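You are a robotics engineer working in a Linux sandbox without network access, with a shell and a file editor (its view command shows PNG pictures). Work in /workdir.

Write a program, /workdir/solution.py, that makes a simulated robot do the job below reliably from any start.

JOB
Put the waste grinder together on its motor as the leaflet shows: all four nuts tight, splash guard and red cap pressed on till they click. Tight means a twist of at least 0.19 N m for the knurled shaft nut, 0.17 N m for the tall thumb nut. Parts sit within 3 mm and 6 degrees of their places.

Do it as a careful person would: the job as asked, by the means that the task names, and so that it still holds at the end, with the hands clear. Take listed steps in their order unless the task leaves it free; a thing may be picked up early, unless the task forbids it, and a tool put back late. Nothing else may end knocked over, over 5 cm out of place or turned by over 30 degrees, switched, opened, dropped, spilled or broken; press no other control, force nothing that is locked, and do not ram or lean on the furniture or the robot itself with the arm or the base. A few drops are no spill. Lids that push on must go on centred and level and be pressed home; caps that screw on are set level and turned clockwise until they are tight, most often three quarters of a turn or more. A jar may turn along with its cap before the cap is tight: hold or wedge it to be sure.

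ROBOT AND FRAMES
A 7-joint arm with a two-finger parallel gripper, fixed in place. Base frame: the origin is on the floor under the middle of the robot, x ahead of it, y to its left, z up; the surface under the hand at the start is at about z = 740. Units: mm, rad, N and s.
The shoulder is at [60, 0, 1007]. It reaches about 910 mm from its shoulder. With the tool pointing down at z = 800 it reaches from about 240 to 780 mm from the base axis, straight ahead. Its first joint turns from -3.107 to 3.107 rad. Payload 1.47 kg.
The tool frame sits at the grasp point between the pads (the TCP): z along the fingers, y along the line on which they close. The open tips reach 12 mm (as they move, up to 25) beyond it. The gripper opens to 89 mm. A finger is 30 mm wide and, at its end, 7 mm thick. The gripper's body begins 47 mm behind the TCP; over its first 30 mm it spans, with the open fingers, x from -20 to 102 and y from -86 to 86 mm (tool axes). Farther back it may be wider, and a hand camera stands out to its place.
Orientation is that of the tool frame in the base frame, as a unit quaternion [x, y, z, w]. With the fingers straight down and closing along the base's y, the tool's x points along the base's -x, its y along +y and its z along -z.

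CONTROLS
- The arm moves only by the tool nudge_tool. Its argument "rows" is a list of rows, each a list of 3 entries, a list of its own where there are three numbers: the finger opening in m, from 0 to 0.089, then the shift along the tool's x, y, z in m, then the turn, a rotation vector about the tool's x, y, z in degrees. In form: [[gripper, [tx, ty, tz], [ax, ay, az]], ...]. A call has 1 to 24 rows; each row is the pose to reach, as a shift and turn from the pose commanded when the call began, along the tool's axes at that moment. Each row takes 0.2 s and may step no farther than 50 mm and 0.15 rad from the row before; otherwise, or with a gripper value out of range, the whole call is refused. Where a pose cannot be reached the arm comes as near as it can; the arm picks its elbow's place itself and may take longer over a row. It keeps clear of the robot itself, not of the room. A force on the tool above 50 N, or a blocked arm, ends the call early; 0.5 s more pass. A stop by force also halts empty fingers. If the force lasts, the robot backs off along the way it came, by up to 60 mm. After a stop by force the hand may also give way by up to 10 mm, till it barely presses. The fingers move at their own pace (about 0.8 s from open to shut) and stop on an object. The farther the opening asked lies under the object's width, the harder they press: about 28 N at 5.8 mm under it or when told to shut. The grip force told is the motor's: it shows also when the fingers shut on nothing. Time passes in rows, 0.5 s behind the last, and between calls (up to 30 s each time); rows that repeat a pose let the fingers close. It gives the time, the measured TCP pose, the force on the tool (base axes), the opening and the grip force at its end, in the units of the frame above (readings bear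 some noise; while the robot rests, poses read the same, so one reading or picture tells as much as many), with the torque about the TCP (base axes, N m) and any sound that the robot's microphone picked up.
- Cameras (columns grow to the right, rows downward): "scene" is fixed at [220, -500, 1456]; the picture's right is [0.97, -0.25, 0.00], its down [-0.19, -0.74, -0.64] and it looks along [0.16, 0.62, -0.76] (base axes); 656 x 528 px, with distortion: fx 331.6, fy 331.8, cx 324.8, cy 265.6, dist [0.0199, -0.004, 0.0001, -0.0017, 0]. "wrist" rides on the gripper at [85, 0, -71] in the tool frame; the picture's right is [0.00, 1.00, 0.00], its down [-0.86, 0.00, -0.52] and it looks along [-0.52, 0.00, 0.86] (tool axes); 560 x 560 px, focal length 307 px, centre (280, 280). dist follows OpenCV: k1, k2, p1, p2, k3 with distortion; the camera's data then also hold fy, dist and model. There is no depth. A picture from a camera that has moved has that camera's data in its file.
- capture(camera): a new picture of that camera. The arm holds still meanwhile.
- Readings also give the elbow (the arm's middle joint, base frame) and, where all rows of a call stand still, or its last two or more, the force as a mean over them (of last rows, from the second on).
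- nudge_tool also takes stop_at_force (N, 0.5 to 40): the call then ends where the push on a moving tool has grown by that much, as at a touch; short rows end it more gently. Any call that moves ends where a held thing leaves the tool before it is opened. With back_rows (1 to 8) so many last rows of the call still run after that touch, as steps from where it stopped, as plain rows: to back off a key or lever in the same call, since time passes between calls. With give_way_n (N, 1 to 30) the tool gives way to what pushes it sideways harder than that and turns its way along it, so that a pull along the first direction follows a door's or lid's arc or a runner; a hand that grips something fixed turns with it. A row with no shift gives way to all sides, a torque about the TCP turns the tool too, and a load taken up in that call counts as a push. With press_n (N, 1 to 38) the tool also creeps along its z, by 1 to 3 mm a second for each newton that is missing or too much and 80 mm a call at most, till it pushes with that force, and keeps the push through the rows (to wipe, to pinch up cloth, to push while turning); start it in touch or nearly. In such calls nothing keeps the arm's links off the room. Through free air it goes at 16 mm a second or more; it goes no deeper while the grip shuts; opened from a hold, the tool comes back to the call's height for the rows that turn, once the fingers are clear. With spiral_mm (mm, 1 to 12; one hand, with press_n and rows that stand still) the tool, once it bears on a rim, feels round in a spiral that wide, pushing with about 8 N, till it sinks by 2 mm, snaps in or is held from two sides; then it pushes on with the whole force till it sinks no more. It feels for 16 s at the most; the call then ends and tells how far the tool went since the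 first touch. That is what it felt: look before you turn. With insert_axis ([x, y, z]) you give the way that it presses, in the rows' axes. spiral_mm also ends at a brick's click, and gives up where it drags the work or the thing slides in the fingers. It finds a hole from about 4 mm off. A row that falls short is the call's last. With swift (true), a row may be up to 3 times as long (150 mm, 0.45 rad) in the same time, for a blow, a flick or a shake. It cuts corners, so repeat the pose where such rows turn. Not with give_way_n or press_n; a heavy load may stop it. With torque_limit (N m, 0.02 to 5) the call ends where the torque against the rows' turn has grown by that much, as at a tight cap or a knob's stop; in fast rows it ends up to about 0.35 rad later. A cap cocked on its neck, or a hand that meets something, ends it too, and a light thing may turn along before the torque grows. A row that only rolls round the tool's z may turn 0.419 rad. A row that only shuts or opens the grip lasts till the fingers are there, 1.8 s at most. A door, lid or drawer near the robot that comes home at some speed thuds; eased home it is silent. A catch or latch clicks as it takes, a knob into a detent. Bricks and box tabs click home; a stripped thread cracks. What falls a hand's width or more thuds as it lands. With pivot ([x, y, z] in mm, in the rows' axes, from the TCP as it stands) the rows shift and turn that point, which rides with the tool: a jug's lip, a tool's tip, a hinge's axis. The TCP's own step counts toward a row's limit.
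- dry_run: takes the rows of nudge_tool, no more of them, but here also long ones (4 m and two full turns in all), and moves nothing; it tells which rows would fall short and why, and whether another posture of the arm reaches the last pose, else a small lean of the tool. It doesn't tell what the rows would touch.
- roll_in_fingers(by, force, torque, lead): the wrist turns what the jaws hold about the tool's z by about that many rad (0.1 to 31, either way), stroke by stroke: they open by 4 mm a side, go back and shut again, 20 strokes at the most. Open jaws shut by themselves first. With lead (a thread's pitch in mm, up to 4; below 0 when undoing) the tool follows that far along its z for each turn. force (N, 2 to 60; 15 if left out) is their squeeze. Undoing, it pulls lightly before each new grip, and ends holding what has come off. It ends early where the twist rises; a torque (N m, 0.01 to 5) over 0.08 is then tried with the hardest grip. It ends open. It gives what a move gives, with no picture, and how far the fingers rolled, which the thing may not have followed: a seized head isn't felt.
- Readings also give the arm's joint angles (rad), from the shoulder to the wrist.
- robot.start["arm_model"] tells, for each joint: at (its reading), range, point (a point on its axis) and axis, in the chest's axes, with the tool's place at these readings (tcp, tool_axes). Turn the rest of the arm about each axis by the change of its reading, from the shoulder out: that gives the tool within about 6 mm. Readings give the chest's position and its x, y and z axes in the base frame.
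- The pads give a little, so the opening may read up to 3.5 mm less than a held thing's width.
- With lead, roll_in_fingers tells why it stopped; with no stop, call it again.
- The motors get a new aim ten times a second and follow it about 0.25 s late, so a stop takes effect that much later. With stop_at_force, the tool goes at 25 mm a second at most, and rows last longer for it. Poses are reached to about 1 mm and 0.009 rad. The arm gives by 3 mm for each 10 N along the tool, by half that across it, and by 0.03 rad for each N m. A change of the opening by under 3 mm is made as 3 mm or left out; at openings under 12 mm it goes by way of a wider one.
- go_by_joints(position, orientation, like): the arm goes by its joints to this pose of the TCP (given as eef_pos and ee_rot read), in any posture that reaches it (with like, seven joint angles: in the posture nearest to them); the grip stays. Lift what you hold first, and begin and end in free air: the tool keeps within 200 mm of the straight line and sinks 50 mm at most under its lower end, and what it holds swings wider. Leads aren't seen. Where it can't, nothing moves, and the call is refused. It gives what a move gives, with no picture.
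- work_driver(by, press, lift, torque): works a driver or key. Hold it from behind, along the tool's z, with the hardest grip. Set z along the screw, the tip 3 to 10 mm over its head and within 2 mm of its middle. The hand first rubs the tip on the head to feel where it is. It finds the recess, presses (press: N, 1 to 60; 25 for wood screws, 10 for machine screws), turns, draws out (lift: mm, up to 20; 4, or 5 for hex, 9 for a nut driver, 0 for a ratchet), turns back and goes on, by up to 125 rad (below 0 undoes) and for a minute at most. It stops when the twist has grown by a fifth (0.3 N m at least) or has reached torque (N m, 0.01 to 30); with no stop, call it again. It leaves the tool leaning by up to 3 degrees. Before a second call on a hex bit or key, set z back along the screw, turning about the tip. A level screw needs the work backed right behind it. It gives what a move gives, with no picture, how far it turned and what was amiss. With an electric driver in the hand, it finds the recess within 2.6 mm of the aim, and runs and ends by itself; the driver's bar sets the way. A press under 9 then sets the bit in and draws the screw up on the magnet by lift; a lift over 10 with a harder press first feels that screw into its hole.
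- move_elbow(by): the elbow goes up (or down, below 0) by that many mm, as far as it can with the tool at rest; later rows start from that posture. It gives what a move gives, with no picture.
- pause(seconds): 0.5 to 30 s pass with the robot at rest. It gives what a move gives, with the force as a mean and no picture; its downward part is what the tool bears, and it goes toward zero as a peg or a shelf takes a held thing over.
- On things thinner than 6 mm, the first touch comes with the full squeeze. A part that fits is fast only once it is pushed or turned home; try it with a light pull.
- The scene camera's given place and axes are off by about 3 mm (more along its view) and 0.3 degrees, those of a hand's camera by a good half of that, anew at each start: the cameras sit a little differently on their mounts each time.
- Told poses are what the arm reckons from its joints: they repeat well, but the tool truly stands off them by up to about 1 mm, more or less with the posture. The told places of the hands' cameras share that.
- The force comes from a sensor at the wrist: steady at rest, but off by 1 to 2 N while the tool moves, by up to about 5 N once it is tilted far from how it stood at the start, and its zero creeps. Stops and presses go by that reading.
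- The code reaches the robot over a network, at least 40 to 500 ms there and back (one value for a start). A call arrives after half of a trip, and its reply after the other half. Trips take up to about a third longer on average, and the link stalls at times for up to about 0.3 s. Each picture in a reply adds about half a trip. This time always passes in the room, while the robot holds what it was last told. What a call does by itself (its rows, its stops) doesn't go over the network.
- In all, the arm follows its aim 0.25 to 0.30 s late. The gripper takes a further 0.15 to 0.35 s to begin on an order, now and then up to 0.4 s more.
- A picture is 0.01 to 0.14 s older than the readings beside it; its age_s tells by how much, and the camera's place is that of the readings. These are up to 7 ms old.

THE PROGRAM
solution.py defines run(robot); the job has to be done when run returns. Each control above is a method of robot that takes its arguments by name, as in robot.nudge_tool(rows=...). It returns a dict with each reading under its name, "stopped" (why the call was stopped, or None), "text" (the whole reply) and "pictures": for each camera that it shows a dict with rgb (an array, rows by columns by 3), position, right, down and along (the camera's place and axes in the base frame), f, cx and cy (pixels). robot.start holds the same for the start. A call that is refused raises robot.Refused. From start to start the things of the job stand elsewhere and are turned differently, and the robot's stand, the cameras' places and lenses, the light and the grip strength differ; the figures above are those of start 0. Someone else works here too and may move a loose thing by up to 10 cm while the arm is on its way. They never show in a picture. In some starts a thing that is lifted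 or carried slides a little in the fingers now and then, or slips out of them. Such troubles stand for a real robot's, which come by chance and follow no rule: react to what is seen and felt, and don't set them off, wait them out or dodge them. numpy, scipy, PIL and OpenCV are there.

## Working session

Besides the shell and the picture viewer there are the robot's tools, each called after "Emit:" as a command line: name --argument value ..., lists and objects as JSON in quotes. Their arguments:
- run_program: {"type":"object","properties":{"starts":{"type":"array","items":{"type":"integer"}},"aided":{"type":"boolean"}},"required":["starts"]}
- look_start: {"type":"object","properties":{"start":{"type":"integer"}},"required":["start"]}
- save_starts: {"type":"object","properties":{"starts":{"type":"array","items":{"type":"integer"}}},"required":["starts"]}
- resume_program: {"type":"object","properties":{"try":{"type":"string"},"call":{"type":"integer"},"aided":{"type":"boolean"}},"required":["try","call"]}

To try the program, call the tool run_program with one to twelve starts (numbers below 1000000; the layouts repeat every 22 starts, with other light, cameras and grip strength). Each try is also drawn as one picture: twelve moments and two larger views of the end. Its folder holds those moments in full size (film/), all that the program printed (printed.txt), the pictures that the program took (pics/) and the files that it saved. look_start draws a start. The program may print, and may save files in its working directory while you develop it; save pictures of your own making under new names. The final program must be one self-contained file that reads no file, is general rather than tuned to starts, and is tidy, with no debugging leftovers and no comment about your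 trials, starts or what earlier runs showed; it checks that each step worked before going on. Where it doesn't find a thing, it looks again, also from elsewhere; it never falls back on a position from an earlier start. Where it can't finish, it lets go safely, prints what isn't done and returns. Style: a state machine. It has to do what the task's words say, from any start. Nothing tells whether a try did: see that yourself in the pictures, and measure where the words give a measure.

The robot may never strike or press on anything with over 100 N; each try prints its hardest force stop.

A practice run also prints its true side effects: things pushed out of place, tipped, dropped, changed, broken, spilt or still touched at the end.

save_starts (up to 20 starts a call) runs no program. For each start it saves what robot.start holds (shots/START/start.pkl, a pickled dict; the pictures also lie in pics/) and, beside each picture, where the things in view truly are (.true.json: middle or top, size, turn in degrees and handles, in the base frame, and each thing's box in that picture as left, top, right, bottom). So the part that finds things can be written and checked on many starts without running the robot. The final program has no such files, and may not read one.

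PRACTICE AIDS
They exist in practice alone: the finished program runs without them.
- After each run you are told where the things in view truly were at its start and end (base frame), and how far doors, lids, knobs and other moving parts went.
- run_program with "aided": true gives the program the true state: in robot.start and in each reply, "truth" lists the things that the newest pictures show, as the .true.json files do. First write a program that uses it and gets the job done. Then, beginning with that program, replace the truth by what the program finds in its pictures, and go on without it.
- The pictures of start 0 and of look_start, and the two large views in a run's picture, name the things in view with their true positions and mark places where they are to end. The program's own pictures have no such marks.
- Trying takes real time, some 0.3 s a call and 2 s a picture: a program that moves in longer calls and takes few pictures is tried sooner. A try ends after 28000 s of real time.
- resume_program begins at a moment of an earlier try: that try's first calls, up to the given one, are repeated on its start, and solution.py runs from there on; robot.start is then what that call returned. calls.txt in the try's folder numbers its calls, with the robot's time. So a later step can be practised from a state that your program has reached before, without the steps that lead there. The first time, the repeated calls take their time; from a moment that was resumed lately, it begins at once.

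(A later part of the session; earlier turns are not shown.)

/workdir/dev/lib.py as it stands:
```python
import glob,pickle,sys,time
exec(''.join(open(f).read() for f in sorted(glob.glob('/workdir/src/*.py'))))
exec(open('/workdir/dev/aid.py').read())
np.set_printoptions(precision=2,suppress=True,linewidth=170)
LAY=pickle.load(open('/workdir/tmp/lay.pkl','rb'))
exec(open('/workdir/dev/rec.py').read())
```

```bash
cd /workdir && cat src/20_parts.py src/70_look.py src/35_find.py
```

```text
# ---------------------------------------------------------------- the parts

EARS = (0.0, math.radians(110), -math.radians(110))
STUD_CIRCLE, PIN_CIRCLE, INLET_CIRCLE, PEG_PITCH = 82.0, 33.0, 66.0, 42.0
FLOOR, RIM, STUD_TOP, SHAFT_TOP = 103.0, 115.0, 136.0, 148.0
STUDS = [(STUD_CIRCLE * math.cos(a), STUD_CIRCLE * math.sin(a)) for a in EARS]

SOLIDS = {
    "motor": [Tube(62, 97, RIM, 59), Tube(59, 0, FLOOR), Tube(6, FLOOR, 135), Tube(3.6, 135, SHAFT_TOP)]
    + [Bar((61, 91), (-8.7, 8.7), (107, RIM), rz(a)) for a in EARS]
    + [Tube(3, RIM, STUD_TOP, 0, x, y) for x, y in STUDS],
    "seal": [Tube(15, 0, 9, 6.3)],
    "spacer": [Tube(11, 0, 10, 6.3)],
    "plate": [Tube(52, 0, 4), Tube(13, 4, 16.5, 6.3)]
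    + [Tube(3.2, 4, 16.5, 0, x) for x in (PIN_CIRCLE, -PIN_CIRCLE)]
    + [Dots(2.2, (-16, 0, 16), ys, 4) for ys in ((28, 40), (-28, -40))],
    "lug": [Tube(8, 0, 11, 4), Bar((6, 16.6), (-5.3, 5.3), (0, 11))],
    "shaft nut": [Tube(12.8, 0, 16, 4.2)],
    "ring": [Tube(57, 0, 40, 54.2)],
    "hopper": [Tube(62, 0, 34), Tube(62, 34, 66, 36, top=39.5), Tube(39.5, 66, 81.5, 36),
               Tube(11, 50, 54.5, 0, -INLET_CIRCLE), Tube(7.6, 54.5, 70.3, 0, -INLET_CIRCLE)]
    + [Bar((61, 75), (-7.8, 7.8), (0, 5), rz(a)) for a in EARS]
    + [Tube(9.7, 0, 5, 3.8, x, y) for x, y in STUDS],
    "thumb nut": [Tube(7, 0, 40, 3.6), Tube(12.5, 40, 53.6)],
    "guard": [Tube(45, 0, 11.7, 40), Tube(45, 11.7, 14.7, 22)],
    "cap": [Tube(11, 0, 18.6)],
    "holder": [Bar((-62, 62), (-20, 20), (0, 8.5))]
    + [Tube(2.7, 8.5, 22, 0, x) for x in (-PEG_PITCH, 0, PEG_PITCH)],
    "leaflet": [Bar((0, 2), (-210, 210), (0, 310), ry(math.radians(31.5)))],
    "easel": [Bar((35, 195), (-210, 210), (0, 50)), Bar((90, 195), (-210, 210), (0, 140))],
    # The wall and the next job's things, in the bench frame.
    "room": [Bar((-900, 900), (347, 700), (-700, 900)),
             Bar((0, 200), (-900, -428), (0, 310), shift(180) @ ry(math.radians(31.5))),
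             Bar((57, 105), (-900, -392), (0, 112)), Bar((-244, -12), (-900, -395), (0, 34)),
             Bar((-244, 57), (-900, -460), (0, 45))],
}
STOCK = {"hopper": 1, "plate": 1, "ring": 1, "guard": 1, "holder": 1, "thumb nut": 3,
         "seal": 1, "cap": 1, "shaft nut": 1, "spacer": 1, "lug": 2}
ROUND = ("seal", "spacer", "shaft nut", "ring", "thumb nut", "guard", "cap")
PEGS = shift(np.array([-PEG_PITCH, 0, PEG_PITCH]), 0, 8.5)
LYING = shift(-27, 0, 6.9) @ ry(math.radians(82))


@dataclass(eq=False)
class Thing:
    """A part at a pose; `score` and `seen` tell how well and on how many edge points it matched a picture."""
    kind: str
    pose: np.ndarray
    score: float = 1.0
    seen: int = 0

    @property
    def solids(self):
        return SOLIDS[self.kind]

    @property
    def bounds(self):
        """The middle and the radius of a ball round it."""
        middle = np.mean([solid.middle for solid in self.solids], 0)
        size = max(np.linalg.norm(solid.middle - middle) + solid.size for solid in self.solids)
        return apply(self.pose, middle[None])[0], size

    @property
    def skin(self):
        """Points on its rims and corners."""
        return apply(self.pose, np.vstack([solid.edges(solid.middle)[0][::4] for solid in self.solids]))

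    @property
    def lying(self):
        return tilt_of(self.pose) > 0.8

    @property
    def leaning(self):
        return self.lying and abs(tilt_of(self.pose) - tilt_of(LYING)) > 0.1

    @property
    def heading(self):
        return math.atan2(self.pose[1, 2], self.pose[0, 2]) if self.lying else heading_of(self.pose)

    def distance(self, points):
        local = apply(inv(self.pose), points)
        return np.min([solid.distance(local) for solid in self.solids], 0)


# ---------------------------------------------------------------- looking round

LOOKOUTS = np.array([(-220, -140), (-80, -360), (-80, -300), (0, -220), (0, -60),
                     (-160, 20), (-160, 220), (-80, 220), (0, 220)])
FOUND, GONE = 0.43, 0.24


def outward(point):
    return math.atan2(point[1] - SHOULDER[1], point[0] - SHOULDER[0])


def moved_by(before, after):
    """The farthest that any point of a thing has moved."""
    return np.linalg.norm(after.skin - before.skin, axis=1).max()


class Looker(Mover):
    """Finds the bench and keeps track of the things on it."""

    def __init__(self, robot):
        super().__init__(robot)
        self.bench, self.rounds = None, 0
        self.built = [Thing("motor", shift(z=TABLE))]

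    @property
    def motor(self):
        return self.built[0]

    def place_motor(self, pose):
        """Takes note of where the motor is, with all that is on it."""
        change = pose @ inv(self.motor.pose)
        for thing in self.built:
            thing.pose = change @ thing.pose

    def others(self, thing):
        return [other for other in self.obstacles if other is not thing]

    def lacking(self, kind):
        return STOCK[kind] - sum(thing.kind == kind for thing in self.loose + self.built)

    def draw_in(self):
        """Brings the hand over the robot's foot, where no wall is; returns that place."""
        home = shift(*SHOULDER) @ rz(outward(self.arm.pose[:3, 3])) @ shift(180, 0, 230)
        self.arm.move(shift(*(home - self.arm.pose)[:3, 3]) @ self.arm.pose)
        return home

    def spot_motor(self, home):
        """Looks outward for the motor; tells whether it shows."""
        def in_reach(thing):
            return 250 < apart(thing.pose, shift(*SHOULDER)) < 850

        found = []
        for heading in (2.85, 2.2, -2.2, -2.85):
            self.arm.swing(home @ facing(heading))
            found += candidates([self.arm.picture()], "motor", (home @ shift(300))[:3, 3], 520, 4, allowed=in_reach)
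        found = [each for each in found if each.seen > 300 and each.score > FOUND]
        if found:
            self.place_motor(max(found, key=lambda each: each.score).pose)
        return bool(found)

    def measure_motor(self):
        """Measures the motor from three sides, and with it how the camera sits; tells whether that worked."""
        rough = self.motor.pose
        over = drawn_in(shift(*rough[:2, 3], TABLE + 205) @ facing(outward(rough[:3, 3])))
        views = []
        for roll in (-2.1, 0, 2.1):
            self.travel(over @ rz(roll))
            views.append(self.arm.picture())
        motor, mount = gauge_motor(views, rough)
        if motor.score > FOUND:
            self.place_motor(motor.pose)
            self.arm.mount = mount
        return motor.score > FOUND

    def look_down(self, x, y):
        """A picture from high over a place in the bench frame."""
        place = self.bench @ shift(x, y)
        out = max(apart(place, shift(*SHOULDER)), 380)
        eye = shift(*SHOULDER[:2], TABLE + 390) @ rz(outward(place[:3, 3])) @ shift(out)
        tool = eye @ facing(0, 0.54)
        self.travel(drawn_in(shift(*(eye - tool @ CAMERA)[:3, 3]) @ tool))
        return self.arm.picture()

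    def look_round(self):
        """Pictures of the whole bench, each time from other places."""
        aside = min(self.rounds, 1) * 45 * np.array([math.cos(2.4 * self.rounds), math.sin(2.4 * self.rounds)])
        self.rounds += 1
        return [self.look_down(x, min(y, LOOKOUTS[:, 1].max())) for x, y in LOOKOUTS + aside]

    def vacant(self, thing):
        """Whether the thing would lie on the bench, and not in a known one."""
        middle = thing.bounds[0][None]
        x, y, _ = apply(inv(self.bench), middle)[0]
        return -262 < x < 320 and -385 < y < 330 and all(
            other.distance(middle)[0] > 4.5 * (other.kind == "thumb nut") for other in self.loose + self.built)

    def discover(self, views, middle, reach):
        """Adds what is lacking and shows in the views."""
        known = list(self.loose)
        for kind in filter(self.lacking, STOCK):
            found = candidates(views, kind, middle, reach, self.lacking(kind) + 3, self.obstacles, self.vacant)
            if kind == "thumb nut":
                pegs = [peg for thing in self.loose if thing.kind == "holder" for peg in thing.pose @ PEGS]
                stood = [refit(Thing(kind, peg), views, self.obstacles, 3) for peg in pegs]
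                found = sorted(found + [each for each in stood if painted(each, views)], key=lambda each: -each.score)
            for thing in found:
                if self.lacking(kind) and thing.score > FOUND and self.vacant(thing):
                    self.loose.append(thing)
        for thing in self.loose:
            if thing.lying and thing not in known:
                thing.pose = refit(thing, views, self.others(thing)).pose

    def gone(self, thing, views):
        """Whether the views show the thing's place well, and the thing isn't there."""
        views = [view for view in views if view.sample(view.free, view.project(thing.skin)).mean() > 0.8]
        if not views:
            return False
        seen = refit(thing, views, self.others(thing))
        shown = seen.seen > 0.6 * sum(len(view.edges_of(seen)[0]) for view in views)
        return shown and (seen.score < GONE or np.linalg.norm(seen.bounds[0] - thing.bounds[0]) > 9)

    def refresh(self, views, middle, reach):
        """Forgets what is gone and finds what is lacking round a place; tells whether all has stayed as it was."""
        before = self.loose
        self.loose = [thing for thing in before
                      if np.abs(thing.bounds[0] - middle).max() > reach or not self.gone(thing, views)]
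        self.discover(views, middle, reach)
        return self.loose == before

    def follow_base(self, base, view):
        """Measures anew what the held part goes on; returns how that has moved."""
        others = self.others(base) + [self.carried()]
        seen = max((fit(base, [view], (3, 3, 0.03, 1e-4, 1e-4, 0.04), window, others) for window in (4, 12)),
                   key=lambda each: each.score)
        change = seen.pose @ inv(base.pose)
        if seen.seen < 60:
            return np.eye(4)
        if base.kind in ("motor", "hopper"):
            if seen.score < FOUND or moved_by(base, seen) < 1.5:
                return np.eye(4)
            self.place_motor(change @ self.motor.pose)
        elif seen.score < GONE:
            raise Trouble(f"the {base.kind} is not where it was")
        else:
            base.pose = seen.pose
        return change

    def inspect(self, part):
        """The part as it shows on its seat; from higher up and turned if it doesn't show well."""
        def look():
            return fit(part, [self.arm.picture()], (2, 2, 0.03, 1e-4, 1e-4, 0.15), 6, self.obstacles)

        seen = look()
        if seen.score < GONE + 0.08:
            roll = -math.copysign(1.6, self.arm.joints[6])
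            self.arrive(self.arm.aim @ rz(roll), 20)
            seen = max(seen, look(), key=lambda each: each.score)
        return seen


# ---------------------------------------------------------------- finding things

ABOVE = np.array([0, 0, 1e4])


def hoop(radius, z):
    return np.c_[radius * np.cos(circle(12)), radius * np.sin(circle(12)), np.full(12, z)]


@dataclass
class Look:
    """What marks a kind: its edges at `level`, tried in `yaws`, then all its edges in `spins`.

    Each of its `paints` pairs points on it with limits for their lightness, redness and yellowness against the table.
    """
    level: float
    paints: list
    yaws: tuple = (0.0,)
    spins: tuple = (0.0,)
    rest: np.ndarray = field(default_factory=lambda: np.eye(4))


STEEL = (-9, 9), (-0.3, 0.03), (-0.35, 0.03)
SLATE = (-9, 0.2), (-0.3, -0.04), (-0.4, -0.05)
BLACK = (-9, -0.25), (-0.25, 0.15), (-0.35, 0.12)
WHITE = (0.03, 9), (-0.25, 0.05), (-0.3, 0.05)
BRASS = (-9, 9), (-0.2, 0.4), (0.15, 9)
WOOD = (-1, 0.5), (0.02, 0.3), (0.04, 0.4)
BLUE = (-9, 9), (-9, -0.25), (-9, -0.28)
RED = (-9, 9), (0.27, 9), (-0.3, 0.25)
LOOKS = {
    "motor": Look(RIM, [], spins=circle(240)),
    "hopper": Look(81.5, [(hoop(52, 48), SLATE)], spins=circle(180)),
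    "plate": Look(4, [(hoop(22, 4), STEEL)], spins=circle(90)[:45]),
    "ring": Look(40, []),
    "guard": Look(14.7, [(hoop(34, 14.7), BLACK)]),
    "holder": Look(8.5, [(hoop(14, 8.5) * [4, 1, 1], WOOD)], circle(90)[:45]),
    "thumb nut": Look(11, [(np.linspace([0, 0, 4], [0, 0, 28], 12), BRASS), (hoop(5, 47), BLACK)],
                      circle(32), rest=LYING),
    "seal": Look(9, [(hoop(10.5, 9), BLUE)]),
    "cap": Look(18.6, [(hoop(6, 18.6), RED)]),
    "shaft nut": Look(16, [(hoop(8.5, 16), BLACK)]),
    "spacer": Look(10, [(hoop(8.6, 10), WHITE)]),
    "lug": Look(11, [(np.vstack([hoop(6, 11), np.linspace([7, 0, 11], [14, 0, 11], 6)]), BRASS)], circle(20)),
}


def edge_field(image, valid):
    """Each pixel's edge as the cosine and sine of twice its direction, scaled by its clearness."""
    gx, gy = cv2.Sobel(image, -1, 1, 0) / 8, cv2.Sobel(image, -1, 0, 1) / 8
    field = np.dstack([(gy * gy - gx * gx).sum(2), -2 * (gx * gy).sum(2)])
    size = np.linalg.norm(field, axis=2) + 1e-6
    clear = np.clip((np.sqrt(size) / (image.mean(2) + 25) - 0.015) / 0.06, 0, 1) * valid
    return field * (clear / size)[..., None].astype(np.float32)


def doubled(directions):
    x, y = np.moveaxis(unit(directions), -1, 0)
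    return np.stack([x * x - y * y, 2 * x * y], -1)


def stencil(kind, yaw, grain):
    """A kernel that answers the kind's edges in a plan view."""
    look = LOOKS[kind]
    pose = rz(yaw) @ look.rest
    solids = SOLIDS[kind] if len(look.spins) == 1 else [s for s in SOLIDS[kind] if not s.middle[:2].any()]
    points, tangents = outline(solids, apply(inv(pose), ABOVE[None])[0])
    points, tangents = apply(pose, points), tangents @ pose[:3, :3].T
    keep = (np.abs(points[:, 2] - look.level) < (16 if kind == "thumb nut" else 0.5)) & (np.abs(tangents[:, 2]) < 0.8)
    cells = np.round(points[keep, :2] / grain).astype(int)
    half = np.abs(cells).max()
    kernel = np.zeros((2 * half + 1, 2 * half + 1, 2), np.float32)
    np.add.at(kernel, (cells[:, 1] + half, cells[:, 0] + half), doubled(tangents[keep, :2]) / keep.sum())
    return kernel


def seeds(views, kind, middle, reach, others=()):
    """Poses within `reach` of `middle` at which the kind's stencil answers most in the merged views, best first."""
    look = LOOKS[kind]
    grain = max((views[0].eye[2] - TABLE - look.level) / views[0].focus, 0.9) * (1.4 if kind == "holder" else 1)
    steps = np.arange(-reach - 70, reach + 70, grain)
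    plane = np.stack(np.broadcast_arrays(*np.meshgrid(middle[0] + steps, middle[1] + steps), TABLE + look.level), -1)
    fields, counts = 0, 0
    for view in views:
        pixels = view.project(plane)
        valid = view.sample(view.beside(others, look.level), pixels) > 0
        fields, counts = fields + edge_field(view.sample(view.smooth, pixels), valid), counts + valid
    merged = (fields / (counts + 0.3)[..., None]).astype(np.float32)
    best, yaws = np.zeros((2, len(steps), len(steps)), np.float32)
    for yaw in look.yaws:
        kernel = stencil(kind, yaw, grain)
        answer = sum(cv2.filter2D(merged[..., k], -1, kernel[..., k]) for k in (0, 1))
        best, yaws = np.maximum(best, answer), np.where(answer > best, yaw, yaws)
    best *= np.abs(plane[..., :2] - middle[:2]).max(-1) < reach
    rows, columns = np.nonzero((best > 0.15) & (best >= cv2.dilate(best, np.ones((11, 11)))))
    for _, i, j in sorted(zip(best[rows, columns], rows, columns), reverse=True)[:300]:
        yield shift(*plane[i, j, :2], TABLE) @ rz(yaws[i, j]) @ look.rest


def likeliest(views, kind, poses, eye=ABOVE):
    """Of many poses, the one at which the kind's edges, as they show from `eye`, lie best on those in the views."""
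    points, tangents = outline(SOLIDS[kind], eye)
    answers = np.zeros(len(poses))
    for first in range(0, len(poses), 500):
        some = slice(first, first + 500)
        starts, ends = apply(poses[some], points), apply(poses[some], points + 0.1 * tangents)
        for view in views:
            pixels = view.project(starts)
            answers[some] += (view.sample(view.field, pixels) * doubled(view.project(ends) - pixels)).sum((1, 2))
    return poses[answers.argmax()]


def painted(thing, views):
    """Whether the thing has its kind's colours in a good share of the views that show it."""
    middle, size = thing.bounds
    around = hoop(size + 8, TABLE) + middle * [1, 1, 0]
    for points, limits in LOOKS[thing.kind].paints:
        pairs = [(view.colour(apply(thing.pose, points)), view.colour(around)) for view in views]
        ratios = [own - table for own, table in pairs if own is not None and table is not None]
        low, high = np.transpose(limits)
        votes = [np.all((low < tint) & (tint < high)) for tint in (np.r_[r.mean(), -np.diff(r)] for r in ratios)]
        if not votes or np.mean(votes) < 0.3:
            return False
    return True


def fit_lying(thing, views, others=()):
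    """A thumb nut that lies flat, with one end on another thing, or tipped onto its head."""
    def merit(nut):
        gap = min([other.distance(nut.skin).min() for other in others], default=np.inf)
        possible = nut is fits[0] or nut.leaning and (gap < 3 or tilt_of(nut.pose) > 1.75)
        return nut.score + possible + 0.06 * (nut is fits[0]) - 0.2 * (gap < -3)

    middle = (thing.pose @ shift(z=27))[:2, 3]
    axes, fits = rz(thing.heading), []
    for tilt in np.radians([82, 70, 96, 110]):
        guess = Thing(thing.kind, shift(*middle) @ axes @ ry(tilt) @ shift(z=-27))
        guess.pose = shift(z=TABLE - guess.skin[:, 2].min()) @ guess.pose
        fits.append(fit(guess, views, (20, 20, 1, 1e-4, 0.1, 0.3) if fits else ON_TABLE, 5, others, axes))
    return max(fits, key=merit)


def refit(thing, views, others=(), window=5):
    """The thing, fitted anew on what it rests on."""
    if thing.lying:
        return fit_lying(thing, views, others)
    turns = circle(4) if thing.kind == "lug" else [0]
    fits = [fit(Thing(thing.kind, thing.pose @ rz(turn)), views, window=window, others=others) for turn in turns]
    if thing.kind == "plate":
        pose = likeliest(views, "plate", fits[0].pose @ rz(np.radians(np.arange(-90, 90, 2))))
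        fits.append(fit(Thing("plate", pose), views, window=3, others=others))
    return max(fits, key=lambda each: each.score)


def candidates(views, kind, middle, reach, count, others=(), allowed=lambda thing: True):
    """The kind, fitted at its best seeds that have its colours; best first."""
    def likely(pose):
        return allowed(Thing(kind, pose)) and painted(Thing(kind, pose), views)

    found = []
    for pose in islice(filter(likely, seeds(views, kind, middle, reach, others)), count):
        if len(LOOKS[kind].spins) > 1:
            pose = fit(Thing(kind, pose), views, (9, 9, 0.03, 1e-4, 1e-4, 1e-4), 3, others).pose
            pose = likeliest(views, kind, pose @ rz(LOOKS[kind].spins))
        found.append(refit(Thing(kind, pose), views, others, 3))
    return sorted(found, key=lambda each: -each.score)


def find_leaflet(views, bench):
    x, y, yaw = (each.ravel() for each in np.meshgrid(
        np.arange(160, 270, 4.0), np.arange(-170, 130, 4.0), np.radians(np.arange(-7, 7.1, 1))))
    pose = likeliest(views, "leaflet", bench @ shift(x, y) @ rz(yaw), np.array([-1e4, 0, 1e4]))
    return fit(Thing("leaflet", pose), views, window=4)


def gauge_motor(views, rough):
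    """The motor and the camera's seat on the hand, from views all round it."""
    rims = [pose for view in views for pose in islice(seeds([view], "motor", rough[:3, 3], 25), 1)]
    centred = shift(*np.mean([pose - rough for pose in rims or [rough]], 0)[:3, 3]) @ rough
    fits = []
    for turn in EARS:
        motor, mount = Thing("motor", centred @ rz(turn)), np.eye(4)
        for window in (12, 6, 3):
            motor = fit(motor, views, window=window, mount=mount)
        fits.append((motor, mount))
    return max(fits, key=lambda each: each[0].score)
```

```bash
cd /workdir && cat tmp/lg.sh tmp/lh.sh; cat dev/log.py; for s in 61 57; do echo "== $s"; tmp/lh.sh 029_start$s 0 2000; done
```

```text
#!/bin/sh
# lg.sh run from to
awk -v a=$2 -v b=$3 '{ if ($1+0>0) n=$1+0; if (n>=a && n<=b) print }' runs/$1*/log.txt | grep -v 'recover\|BEGIN\|END' | sed 's/stopped in row/row/;s/ top  *$//;s/Trouble//;s/the commanded pose is now the measured one//;s/  */ /g;s/\[ /[/g;s/-0\.\([] ]\)/0\1/g;s/\([ []\)0\.\([] ]\)/\10\2/g' | cut -c1-180
#!/bin/sh
# short log: only plans, troubles, replans, surveys and big errors
tmp/lg.sh $1 $2 $3 | grep 'plan\|TROUBLE\|REFUSED\|leant\|POSTURE\|REPLAN\|survey\|give' | sed 's/hop[0-9]* //;s/rin[0-9]* //;s/gua[0-9]* //;s/ open [0-9.]* sq.*//;s/plan == //;s/ top .* REPLAN/ REPLAN/;s/stopped in row//;s/the held thing left the tool;/slip/' | cut -c1-130

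# ---- dev logging (never in the final file)
import pickle,time,traceback
np.set_printoptions(precision=2,suppress=True,linewidth=200)
LOG=open('log.txt','w'); DEV=dict(n=0,truth=[],ims=[],job=None,view=None,t=0,pics=[])
def log(*a): print(*a,file=LOG,flush=True)
def U(P): return (untwist(P)*[1,1,1,57.3,57.3,57.3]).round(1)
SKIP=('hardest press of base, trunk or arm so far','stops so far','t','eef_pos','ee_rot','contact_force','moment','opening','grasp_force','joint angles','elbow','chest position','chest axes','mean force','joints allow a turn about the tool\'s z of')
_read=Arm.read
def read(s,r):
    _read(s,r); DEV['t']=r['t']
    ex=[l for l in r['text'].splitlines() if l.split(':')[0] not in SKIP and 'truth' not in l[:8] and not l.startswith('picture') and 'as much as was asked' not in l]
    if ex: log('      >',DEV['n'],' | '.join(ex)[:230].replace('the commanded pose is now the measured one',''))
    DEV['n']+=1
    if DEV['n']>1300: raise SystemExit('cap')
    DEV['last']=r
    DEV.setdefault('trace',[]).append((DEV['n']-1,r['t'],s.pose,getattr(s,'aim',s.pose),s.force,s.moment,s.opening,s.squeeze,s.joints))
Arm.read=read
_pic=Arm.picture
def pic(s):
    r=s.robot.capture(camera='wrist'); v=View(r['pictures']['wrist'],s.opening); v.correct(s.mount); DEV['view']=v; j=DEV['job']; DEV['n']+=1; DEV['last']=r; DEV['truth']=r.get('truth') or []
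    DEV['pics'].append(dict(n=DEV['n']-1,state=DEV.get('state'),pic={k:x for k,x in DEV['last']['pictures']['wrist'].items() if k!='rgb'},opening=s.opening,tool=s.pose,mount=s.mount.copy(),truth=DEV['last'].get('truth'),
        things=[(t.kind,t.pose.copy(),w) for w,L in(('loose',j.loose),('built',j.built),('room',j.room)) for t in L],held=j.held and (j.held.kind,j.held.pose.copy()),target=j.move and (j.move.thing.kind,j.move.thing.pose.copy(),j.move.goal.copy(),j.move.step.on)))
    return v
Arm.picture=pic
def terr(t):
    """believed minus true, by the box middle"""
    c=[x for x in DEV['truth'] if NAMES.get(x['name'])==t.kind]
    if not c: return ''
    sk=apply(inv(t.pose),t.skin); mid=apply(t.pose,(sk.max(0)+sk.min(0))[None]/2)[0]
    x=min(c,key=lambda x:np.linalg.norm(mid-x['centre'])); e=mid-x['centre']
    return 'ERR[%.1f %.1f %.1f]'%tuple(e)+(' tilt%d'%x['tilt'] if x.get('tilt') else '')+(' yaw%.1f'%math.degrees(wrap(2*(heading_of(t.pose)-heading_of(from_truth(x).pose)))/2) if t.kind in('lug','plate','hopper','holder','motor') else '')
_fit=fit
def fit(thing,views,*a,**k):
    f=_fit(thing,views,*a,**k); DEV.setdefault('fits',[]).append((thing,f)); return f
def show(things,txt,**k):
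    DEV['ims'].append(label(drawn(DEV['view'],things,others=things,N=200,**k),'%d %s'%(DEV['n']-1,txt)))
def wrapstate(name):
    f=getattr(Job,name)
    def g(s):
        DEV['job']=s; DEV['state']=name; DEV['fits']=[]; n=DEV['n0']=DEV['n']; t0=time.process_time(); a=s.arm; m=s.move; h0=s.held and s.held.pose.copy()
        try: nx=f(s)
        except Exception as e:
            log('%4d %-8s TROUBLE %r open %.1f sq %.1f F'%(n,name,e,a.opening,a.squeeze),a.force); 
            if name in('align','check','grip'): show([x[1] for x in DEV['fits'][-2:]],'TROUBLE')
            raise
        F=DEV['fits']; o=[]
        if name=='find_motor': o=['%.2f'%max(x[1].score for x in F[-9:]),U(s.bench),U(a.mount),terr(s.built[0])]
        if name=='survey': o=[' '.join('%s%d%s'%(t.kind[:3],100*t.score,'L'*t.leaning) for t in s.loose),'lack',[k for k in STOCK if s.lacking(k)]]
        if name=='plan' and nx.__name__=='approach': m=s.move; o=['==',m.thing.kind,'->',m.step.on,'cost %.1f lean %d'%(m.cost,math.degrees(math.asin(m.tool[2,0]))),'j7 %.1f'%posture(m.tool)[0][6],'h%d'%m.hold.cost if m.hold.cost else '']
        if name=='approach':
            G=[x for x in F if x[1].kind==m.thing.kind]; b=max(G[-4:] if m.thing.lying or m.thing.kind=='lug' else G[-1:],key=lambda x:x[1].score,default=None)
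            if b: o=['%.2f/%d off %.1f'%(b[1].score,b[1].seen,moved_by(*b)),terr(b[1]),'top',' '.join('%s%d'%(x[1].kind[:3],100*x[1].score) for x in F if x[1].score<.4 and x[1].seen)[:60]]; show([b[1]],'pre %.2f'%b[1].score)
        if name=='grip': o=['open %.1f sq %.1f'%(a.opening,a.squeeze),]
        if name=='align':
            o=[terr(Thing(s.held.kind,DEV['pics'][-1]['tool']@s.held.pose))] if F else []
            if F: 
                p0=[p for k,p,w in DEV['pics'][-1]['things'] if k==m.step.on][0]
                b=max((x[1] for x in F[-2:]),key=lambda x:x.score); o+=['| base %.2f/%d'%(b.score,b.seen),U(inv(p0)@b.pose)[[0,1,5]],terr(b)]
                show([Thing(s.held.kind,DEV['pics'][-1]['tool']@s.held.pose),b],'align')
        if name=='seat': o=['n%d'%(DEV['n']-n),'over %.1f'%(s.height_over(m.goal)-m.step.proud),'dxy',U(inv(m.goal)@s.carried().pose)[:2],'F',a.force]
        if name=='check': f1=max((x[1] for x in F),key=lambda x:x.score); o=['%.2f/%d'%(f1.score,f1.seen),U(inv(m.goal)@f1.pose)[[0,1,5]],terr(Thing(f1.kind,m.goal))]; show([f1],'check',size=110)
        if name not in('release','carry','screw','push') and not(name=='plan' and not o): log('%4d %-8s'%(n,name),*o,'' if nx is None or name not in('approach',) or nx.__name__=='grip' else 'REPLAN','(%.0fs)'%(time.process_time()-t0) if time.process_time()-t0>4 else '')
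        return nx
    g.__name__=name; setattr(Job,name,g)
for name in 'find_motor survey plan approach grip carry align seat screw push release check recover give_up finish'.split(): wrapstate(name)
_tight=Wrench.tighten
def tighten(s):
    n=len(DEV['trace']); r=_tight(s); log('     tighten %.2f turns %.2f range %.1f %.1f'%(r,s.total/TURN,s.first,s.last),'Mz',np.array([x[5][2] for x in DEV['trace'][n+1:]])[:22],'F',s.arm.force,'maxF %.0f'%max(np.hypot(*x[4][:2]) for x in DEV['trace'] if x[0]>DEV['n0'])); return r
Wrench.tighten=tighten
_press=Fitter.press
def press(s):
    n=len(DEV['trace']); r=_press(s); log('     press',r,'Fz',np.array([x[4][2] for x in DEV['trace'][n:]]).round(),'z',np.array([x[2][2,3]-DEV['trace'][n-1][2][2,3] for x in DEV['trace'][n:]]).round(1)); return r
Fitter.press=press
class Spy:
    def __init__(s,r): s.r=r
    def __getattr__(s,k):
        f=getattr(s.r,k)
        if k not in('go_by_joints','move_elbow','nudge_tool'): return f
        def g(**a):
            try: r=f(**a)
            except s.r.Refused as e: log('      > REFUSED',DEV['n'],k,str(e)[:200],np.array(a.get('like',[])),'from',DEV['trace'][-1][8]); raise
            if k=='move_elbow': log('      > elbow',DEV['n'],DEV['trace'][-1][8],np.array(r['joint angles']))
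            elif k=='go_by_joints' and np.abs(np.array(r['joint angles'])-a['like']).max()>.3: log('      > POSTURE',DEV['n'],np.array(a['like']),np.array(r['joint angles']))
            return r
        return g
_run=run
def run(robot):
    log('BEGIN',time.strftime('%H:%M:%S'))
    try: _run(Spy(robot))
    except Exception: log(traceback.format_exc()); raise
    finally:
        log('END',time.strftime('%H:%M:%S'),'calls',DEV['n'],'t',DEV['t'],'cpu %.0f'%time.process_time())
        if DEV['ims']: sheet(DEV['ims'],'sheet.png',8)
        pickle.dump((DEV['pics'],DEV['trace']),open('rec.pkl','wb'))
== 61
 16 survey pla66 hol60 thu64 thu59 thu59 sea80 cap67 sha72 spa73 lug70 lug64 lack [] (34s)
 34 seal -> motor cost 5.3 lean 0 j7 -0.4 
 54 spacer -> motor cost 5.7 lean -7 j7 -0.0 
 75 plate -> motor cost 4.8 lean 0 j7 0.5 
 95 lug -> plate cost 8.5 lean 0 j7 -0.8 
 104 carry TROUBLE ('stopped on the way: slip ')
 107 survey hol60 thu64 thu59 thu59 cap67 sha72 lug70 lug61 lack [] (8s)
 126 lug -> plate cost 10.6 lean 8 j7 2.6 
 145 lug -> plate cost 15.4 lean 0 j7 -3.1 
 > POSTURE 147 [1.03 0.09 0 2. 0 1.05 -3.09] [0.67 0.1 0.37 2. -0.04 1.05 -3.05]
 165 shaft nut -> motor cost 4.6 lean 0 j7 0.2 
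 165 approach 0.69/82 off 1.4 ERR[-0.5 -1.6 0.0] REPLAN 
 169 thumb nut -> table cost -5.2 lean -36 j7 -0.0 (7s)
 169 approach 0.21/203 off 3.0 ERR[-218.3 12.3 8.7] tilt82 REPLAN 
 174 survey hol60 thu59 thu59 cap67 sha72 thu63 lack [] (7s)
 193 shaft nut -> motor cost 4.6 lean 0 j7 0.2 
 281 ring -> motor cost 5.9 lean 0 j7 -0.7 
 290 carry TROUBLE ('stopped on the way: slip ')
 294 survey hol60 thu59 thu59 cap67 thu63 lack [] (6s)
 313 ring -> motor cost 5.8 lean 0 j7 0.3 
 332 hopper -> motor cost 2.9 lean 0 j7 0.0 
 348 seat TROUBLE ('the hopper does not go onto its seat')
 363 survey hol60 thu59 thu59 cap67 thu63 lack [] 
 382 hopper -> motor cost 3.2 lean 0 j7 0.8 
 401 thumb nut -> holder cost 7.3 lean 23 j7 1.3 (8s)
 418 seat TROUBLE ('the thumb nut does not go onto its seat')
 434 survey cap67 thu59 thu56 lack ['holder', 'thumb nut'] (21s)
 471 thumb nut -> table cost -8.6 lean 0 j7 0.6 (21s)
 471 approach 0.47/108 off 4.9 ERR[21.2 13.7 10.3] tilt82 REPLAN 
 474 survey cap67 thu59 thu56 lack ['holder', 'thumb nut'] (19s)
 510 thumb nut -> table cost -8.6 lean 0 j7 0.6 (20s)
 510 approach 0.40/108 off 2.0 ERR[20.7 11.9 10.2] tilt82 REPLAN 
 513 survey cap67 thu59 thu56 lack ['holder', 'thumb nut'] (20s)
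 549 thumb nut -> table cost -8.6 lean 0 j7 0.6 (22s)
 549 approach 0.54/108 off 7.2 ERR[26.5 -3.9 5.8] tilt82 REPLAN 
 552 survey cap67 thu59 thu56 lack ['holder', 'thumb nut'] (19s)
 588 thumb nut -> table cost -8.6 lean 0 j7 0.6 (20s)
 588 approach 0.37/108 off 2.9 ERR[21.4 12.0 10.2] tilt82 REPLAN 
 591 survey cap67 thu59 thu56 lack ['holder', 'thumb nut'] (17s)
 627 thumb nut -> table cost -8.6 lean 0 j7 0.6 (19s)
 627 approach 0.54/108 off 6.4 ERR[26.6 -3.8 5.6] tilt82 REPLAN 
 630 survey cap67 thu59 thu56 lack ['holder', 'thumb nut'] (18s)
 666 give_up 
== 57
 16 survey pla69 hol60 thu66L thu63 thu63 sea73 cap59 sha69 spa69 lug64 lug60 lack [] (37s)
 34 thumb nut -> table cost 0.2 lean -5 j7 -0.8 (11s)
 39 grip TROUBLE ('the fingers met something by the thumb nut')
 41 survey pla69 hol60 thu66L thu63 thu63 sea73 cap59 sha69 spa69 lug64 lug60 lack [] (5s)
 60 thumb nut -> table cost 4.1 lean -10 j7 -0.9 (9s)
 60 approach 0.13/268 off 1.6 ERR[-55.9 -8.8 -0.4] tilt86 REPLAN 
 66 survey pla69 hol60 thu63 thu63 sea73 cap59 sha69 spa69 lug64 lug60 thu59 lack [] (8s)
 85 seal -> motor cost 6.0 lean 0 j7 2.0 
 103 spacer -> motor cost 5.9 lean -8 j7 -0.9 
 123 plate -> motor cost 4.9 lean 0 j7 0.4 
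 132 carry TROUBLE ('stopped while lifting: row 2: slip ')
 134 survey hol60 thu63 thu63 cap59 sha69 lug64 lug60 thu59 pla69 lack [] (8s)
 153 plate -> motor cost 5.0 lean 0 j7 -1.1 
 172 lug -> plate cost 9.4 lean 0 j7 -2.8 
 192 lug -> plate cost 10.7 lean -8 j7 1.6 
 212 shaft nut -> motor cost 4.8 lean 0 j7 0.2 
 306 ring -> motor cost 5.7 lean 0 j7 0.1 
 327 hopper -> motor cost 2.3 lean 0 j7 0.1 
 343 seat TROUBLE ('the hopper does not go onto its seat')
 359 survey hol60 thu63 thu63 cap59 thu59 lack [] 
 378 hopper -> motor cost 2.4 lean 0 j7 0.9 
 401 thumb nut -> holder cost 7.8 lean 23 j7 -2.4 (6s)
 > POSTURE 403 [0.1 0.02 0 1.95 0.37 1.37 -2.14] [0.41 0.02 -0.32 1.94 0.37 1.38 -2.14]
 418 seat TROUBLE ('the thumb nut does not go onto its seat')
 433 survey hol60 thu63 thu63 cap59 thu59 lack [] 
 452 thumb nut -> holder cost 8.0 lean 29 j7 -2.5 (7s)
 > POSTURE 453 [0.63 -0.01 0 2.05 0.23 0.97 -1.1 ] [0.93 -0.02 -0.3 2.05 0.23 0.97 -1.09]
 452 approach 0.65/217 off 5.0 ERR[0.8 0.1 -0.4] tilt82 top REPLAN 
 458 thumb nut -> holder cost 7.7 lean 23 j7 -2.4 (7s)
 483 thumb nut -> motor cost 2.4 lean 0 j7 0.1 
 605 thumb nut -> holder cost 8.5 lean 0 j7 -2.8 
 620 align TROUBLE ('the holder is not where it was')
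 > REFUSED 622 go_by_joints it found no way there; nothing moved [0.64 -0.65 0 2.53 0 1.27 -2.79] from [0.62 0.73 -0.07 1.29 -0.7 
 636 survey hol60 thu63 cap59 thu63 lack [] 
 655 thumb nut -> holder cost 8.5 lean 0 j7 -2.8 
 > REFUSED 667 go_by_joints it found no way there; nothing moved [0.52 0.79 0 1.16 -0.49 2.56 2.69] from [0.48 -0.13 0.12 2.06 -0.
 682 thumb nut -> motor cost 3.2 lean 0 j7 -0.0 
 770 thumb nut -> holder cost 11.2 lean 0 j7 0.7 
 791 thumb nut -> motor cost 3.1 lean 0 j7 -0.1 
 887 guard -> hopper cost 3.2 lean 0 j7 -0.1 
 923 cap -> hopper cost 3.1 lean 0 j7 -0.3 
```

```bash
cd /workdir && tmp/lg.sh 029_start61 332 434; cat tmp/t21.py; python3 tmp/t21.py 029_start61 414-424
```

```text
 332 plan == hopper -> motor cost 2.9 lean 0 j7 0.0 
 332 approach 0.61/855 off 3.2 ERR[0.3 -1.2 -0.3] yaw-0.4
 338 grip open 80.0 sq 27.5 
 346 align ERR[0.0 -1.8 5.9] tilt2 yaw0.0 | base 0.58/157 [-0.4 -0.8 -0.3] ERR[0.6 -1.9 -0.0] yaw-0.4 
 > 350 the tool went since the first touch: [-0.9, -1.3, -0.4] | row 2: it sank and bears again, or is held from two sides; 
 > 353 the tool went since the first touch: [-1.0, -1.6, -0.3] | row 2: it sank and bears again, or is held from two sides; 
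 348 seat TROUBLE ('the hopper does not go onto its seat') open 80.0 sq 28.0 F [0 0.5 -1.3]
 363 survey gua63 hol60 thu59 thu59 cap67 thu63 hop63 lack [] 
 382 plan == hopper -> motor cost 3.2 lean 0 j7 0.8 
 382 approach 0.64/841 off 0.7 ERR[0.6 -0.5 -0.4] yaw-0.2
 387 grip open 80.0 sq 28.4 
 395 align ERR[-0.1 0.0 -0.8] yaw0.1 | base 0.60/223 [-0.1 -0.1 0 ] ERR[0.3 -1.1 -0.0] yaw-0.1 
 397 seat n1 over -0.4 dxy [-0.3 0.2] F [-0.1 0.3 -0.6] 
 400 check 0.63/823 [-0.4 -0.6 0.2] ERR[-0.1 -0.0 -0.3] yaw-0.1 
 401 plan == thumb nut -> holder cost 7.3 lean 23 j7 1.3 (8s)
 401 approach 0.73/220 off 12.6 ERR[-1.4 -0.4 -1.9] tilt82 top thu38 thu38 
 407 grip open 24.8 sq 27.6 
 416 align ERR[0.1 1.0 0.5] tilt1 | base 0.46/115 [0.1 -6.5 -0.4] ERR[2.4 2.7 0.0] yaw0.1 
 > 420 the tool went since the first touch: [-0.5, 0.8, -9.9] | row 2: it sank and bears again, or is held from two sides; 
 > 423 the tool went since the first touch: [-4.8, 1.9, -0.8]
 418 seat TROUBLE ('the thumb nut does not go onto its seat') open 24.4 sq 28.0 F [-0.5 1.8 3.2]
 > 427 heard: thud
 434 survey gua63 cap67 thu59 thu56 lack ['holder', 'thumb nut'] (21s)
exec(open('/workdir/dev/lib.py').read())
P,T=rec(sys.argv[1])
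for a in sys.argv[2:]:
    lo,hi=map(int,a.split('-'))
    for n in range(lo,hi+1):
        if n in T: x=T[n]; print(n,x[1],x[2][:3,3].round(1),'aim-pose',(x[3]-x[2])[:3,3].round(1),'F',x[4],'M',x[5],x[6],x[7])
    print()
414 699.6 [529.7 165.3 850.6] aim-pose [37.4 -1.2 -4.3] F [-0.5  1.   0.5] M [ 0.07 -0.09  0.09] 24.8 28.0
415 701.2 [529.7 166.1 827.3] aim-pose [-0.2 -0.3 23.8] F [-0.3  0.9  0.8] M [ 0.11 -0.1   0.07] 24.8 28.7
417 702.2 [533.7 170.7 827.1] aim-pose [-4.2 -4.9 -0.1] F [-0.5  1.   0.7] M [ 0.08 -0.11  0.1 ] 24.8 27.7
418 703.7 [533.9 170.7 816.7] aim-pose [-0.1 -0.5 10.3] F [-0.5  1.4  1.8] M [ 0.05 -0.07  0.08] 24.8 27.6
419 704.8 [533.9 170.8 816.6] aim-pose [ 0.  -0.1  0.1] F [-1.1  1.3  2.2] M [ 0.1  -0.11  0.14] 24.8 27.9
420 720.8 [533.5 171.6 806.6] aim-pose [ 0.4 -0.8 10. ] F [-0.4  1.3  2.7] M [ 0.05 -0.09  0.1 ] 24.4 27.7
421 721.7 [533.6 171.8 806.9] aim-pose [-0.1 -0.2 -0.3] F [-0.3  1.3  2.1] M [ 0.04 -0.09  0.1 ] 24.4 28.2
422 722.8 [533.5 171.7 806.6] aim-pose [ 0.  -0.1  1. ] F [-0.5  0.9  2.6] M [ 0.03 -0.04  0.04] 24.4 27.5
423 740.0 [528.7 173.5 805.3] aim-pose [ 4.8 -1.8  1.3] F [-1.1 -0.2  8.7] M [-0.16  0.    0.07] 24.4 28.2
424 740.8 [528.7 173.6 805.5] aim-pose [ 0.  -0.1 -0.2] F [-0.7 -0.5  6.2] M [-0.13 -0.01  0.07] 24.4 27.8
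```

```bash
cd /workdir && tmp/lg.sh 029_start57 327 483; python3 tmp/t21.py 029_start57 414-424
```

```text
 327 plan == hopper -> motor cost 2.3 lean 0 j7 0.1 
 327 approach 0.63/850 off 1.9 ERR[0.6 -0.4 -0.4] yaw0.3
 333 grip open 80.0 sq 28.0 
 341 align ERR[-0.7 -0.1 3.2] tilt1 yaw2.1 | base 0.69/148 [-0.4 -0.3 0.3] ERR[0.9 -0.3 -0.0] yaw0.4 
 > 345 the tool went since the first touch: [-1.1, -0.4, -21.4] | row 2: it sank and bears again, or is held from two sides; 
 > 348 the tool went since the first touch: [-3.1, -1.9, 0.3] | row 2: it sank and bears again, or is held from two sides; 
 343 seat TROUBLE ('the hopper does not go onto its seat') open 79.6 sq 27.1 F [1.5 0.6 0.1]
 359 survey gua69 hol60 thu63 thu63 cap59 thu59 hop64 lack [] 
 378 plan == hopper -> motor cost 2.4 lean 0 j7 0.9 
 378 approach 0.54/840 off 0.4 ERR[-0.3 0.2 -0.4] yaw4.3
 383 grip open 79.6 sq 27.9 
 391 align ERR[-0.4 1.0 -0.1] yaw4.2 | base 0.52/219 [-0.5 -0.4 0 ] ERR[0.9 -0.5 -0.0] yaw0.1 
 > 395 the tool went since the first touch: [-1.5, -0.6, -22.7] | row 2: it sank and bears again, or is held from two sides; 
 393 seat n5 over -0.8 dxy [1.6 -0.8] F [0.4 -0.4 -1.3] 
 400 check 0.60/821 [-0.3 0.1 -0.8] ERR[0.7 0.0 -0.3] yaw1.1 
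 401 plan == thumb nut -> holder cost 7.8 lean 23 j7 -2.4 (6s)
 > POSTURE 403 [0.1 0.02 0 1.95 0.37 1.37 -2.14] [0.41 0.02 -0.32 1.94 0.37 1.38 -2.14]
 401 approach 0.39/212 off 2.1 ERR[6.1 -1.3 6.0] tilt82 top thu32 thu35 thu39 thu28 thu29 
 407 grip open 26.0 sq 27.5 
 416 align ERR[0.5 -2.4 4.1] tilt5 | base 0.48/241 [-2.2 -4.3 0.9] ERR[1.8 0.3 -0.0] yaw0.8 
 > 420 the tool went since the first touch: [2.1, -2.2, -12.0] | row 2: it sank and bears again, or is held from two sides; 
 > 423 the tool went since the first touch: [3.8, -2.2, -3.0]
 418 seat TROUBLE ('the thumb nut does not go onto its seat') open 24.9 sq 27.5 F [0.4 0 1.4]
 433 survey gua69 hol60 thu63 thu63 cap59 thu59 lack [] 
 452 plan == thumb nut -> holder cost 8.0 lean 29 j7 -2.5 (7s)
 > POSTURE 453 [0.63 -0.01 0 2.05 0.23 0.97 -1.1 ] [0.93 -0.02 -0.3 2.05 0.23 0.97 -1.09]
 452 approach 0.65/217 off 5.0 ERR[0.8 0.1 -0.4] tilt82 top REPLAN 
 458 plan == thumb nut -> holder cost 7.7 lean 23 j7 -2.4 (7s)
 458 approach 0.59/266 off 6.6 ERR[0.4 0.3 -0.6] tilt82
 464 grip open 24.9 sq 27.8 
 473 align ERR[0.7 -0.4 0.5] tilt1 | base 0.37/150 [-0.8 2.5 1.2] ERR[-2.8 4.8 -0.0] yaw-0.0 
 > 477 the tool went since the first touch: [-1.0, -1.9, -14.2] | row 2: it sank and bears again, or is held from two sides; 
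 475 seat n5 over 0.2 dxy [2.7 1.3] F [0.2 -0.6 1.2] 
 482 check 0.41/88 [0.8 1.2 0 ] ERR[-3.2 0.9 0.3] 
 483 plan == thumb nut -> motor cost 2.4 lean 0 j7 0.1 
 483 approach 0.54/92 off 3.3 ERR[-0.5 0.2 0.3] top hol31 
414 677.6 [435.4  96.6 851.3] aim-pose [ 8.1 20.2 -6.5] F [ 0.4 -0.6 -0.4] M [ 0.07 -0.01 -0.06] 25.6 28.1
415 679.1 [435.8  96.6 827.3] aim-pose [ 0.   0.3 23.6] F [ 0.5 -0.3 -0.2] M [ 0.06 -0.01 -0.03] 25.6 27.8
417 680.0 [439.7  99.6 827.7] aim-pose [-3.9 -2.7 -0.1] F [ 0.5 -0.4 -0.2] M [ 0.08 -0.02 -0.04] 25.6 27.7
418 681.2 [439.3  99.2 821.8] aim-pose [0.7 0.5 5.7] F [ 0.  -0.6  1.3] M [ 0.08  0.02 -0.05] 25.6 27.8
419 682.2 [440.4  99.6 821.8] aim-pose [-1.1 -0.4  0. ] F [ 0.2 -0.4  1.1] M [ 0.07  0.01 -0.06] 25.6 28.2
420 700.3 [442.6  97.6 809.4] aim-pose [-2.2  2.  12.4] F [ 0.3 -0.4  2.2] M [ 0.07 -0.08 -0.05] 24.9 27.2
421 701.1 [442.7  97.6 809.5] aim-pose [-0.1  0.  -0.1] F [ 0.3 -0.3  1.5] M [ 0.08 -0.07 -0.06] 24.9 27.7
422 702.1 [442.6  97.2 809.2] aim-pose [-0.   0.4  1.2] F [-0.1 -0.8  2.5] M [ 0.05 -0.03 -0.06] 24.9 27.6
423 719.3 [446.6  94.6 806. ] aim-pose [-4.   2.6  3.2] F [-0.1  1.2  6.8] M [ 0.13  0.11 -0.06] 24.9 28.4
424 720.1 [446.4  94.4 806.1] aim-pose [ 0.2  0.2 -0.1] F [0.8 0.8 4.1] M [ 0.12  0.05 -0.06] 24.9 27.6
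```

```bash
cd /workdir && ls runs/029_start61 runs/029_start61/film | head -40; ls runs/029_start61/pics | wc -l; cat tmp/u9.py; cat tmp/hist.py; python3 tmp/hist.py 029_start61 holder; python3 tmp/hist.py 029_start57 holder
```

```text
runs/029_start61:
calls.txt
film
film.png
log.txt
pics
printed.txt
rec.pkl
sheet.png
solution.py

runs/029_start61/film:
00_0s.png
01_42s.png
02_97s.png
03_138s.png
04_194s.png
05_271s.png
06_339s.png
07_468s.png
08_654s.png
09_885s.png
10_994s.png
11_1189s.png
424
exec(open('/workdir/dev/lib.py').read())
ims=[]
for a in sys.argv[1:]:
    r,ns=a.split(':'); P,T=rec(r)
    for n in map(int,ns.split(',')):
        p=P[min(P,key=lambda k:abs(k-n))]; v=view_of(p); th=[]
        if p['held']: th.append(Thing(p['held'][0],p['tool']@p['held'][1]))
        elif p['target']: th.append(Thing(*p['target'][:2]))
        if p['state']=='align': th+=[t for t in things_of(p) if t.kind==p['target'][3]]
        ims.append(label(drawn(v,th,others=th,N=380),'%s %d %s'%(r[-2:],p['n'],p['state'])))
sheet(ims,'tmp/a.png',min(5,len(ims)))
exec(open('/workdir/dev/lib.py').read())
P,T=rec(sys.argv[1]); last=None; o=[]
for n,p in P.items():
    c=[(tuple(map(int,t['centre'])),int(t['yaw']),t.get('tilt')) for t in p['truth'] or [] if NAMES.get(t['name'])==sys.argv[2]]
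    if c and c!=last: o.append('%d:%s'%(n,' '.join('%s,%d,%s'%x for x in c).replace(', ',','))); last=c
print(' '.join(o)[:700])
11:(497,179,751),-45,0 436:(532,202,756),16,163
11:(419,94,751),-32,0 43:(420,95,751),-32,0 435:(424,88,751),-30,0 482:(433,88,751),-30,0 790:(433,87,751),-30,0
```

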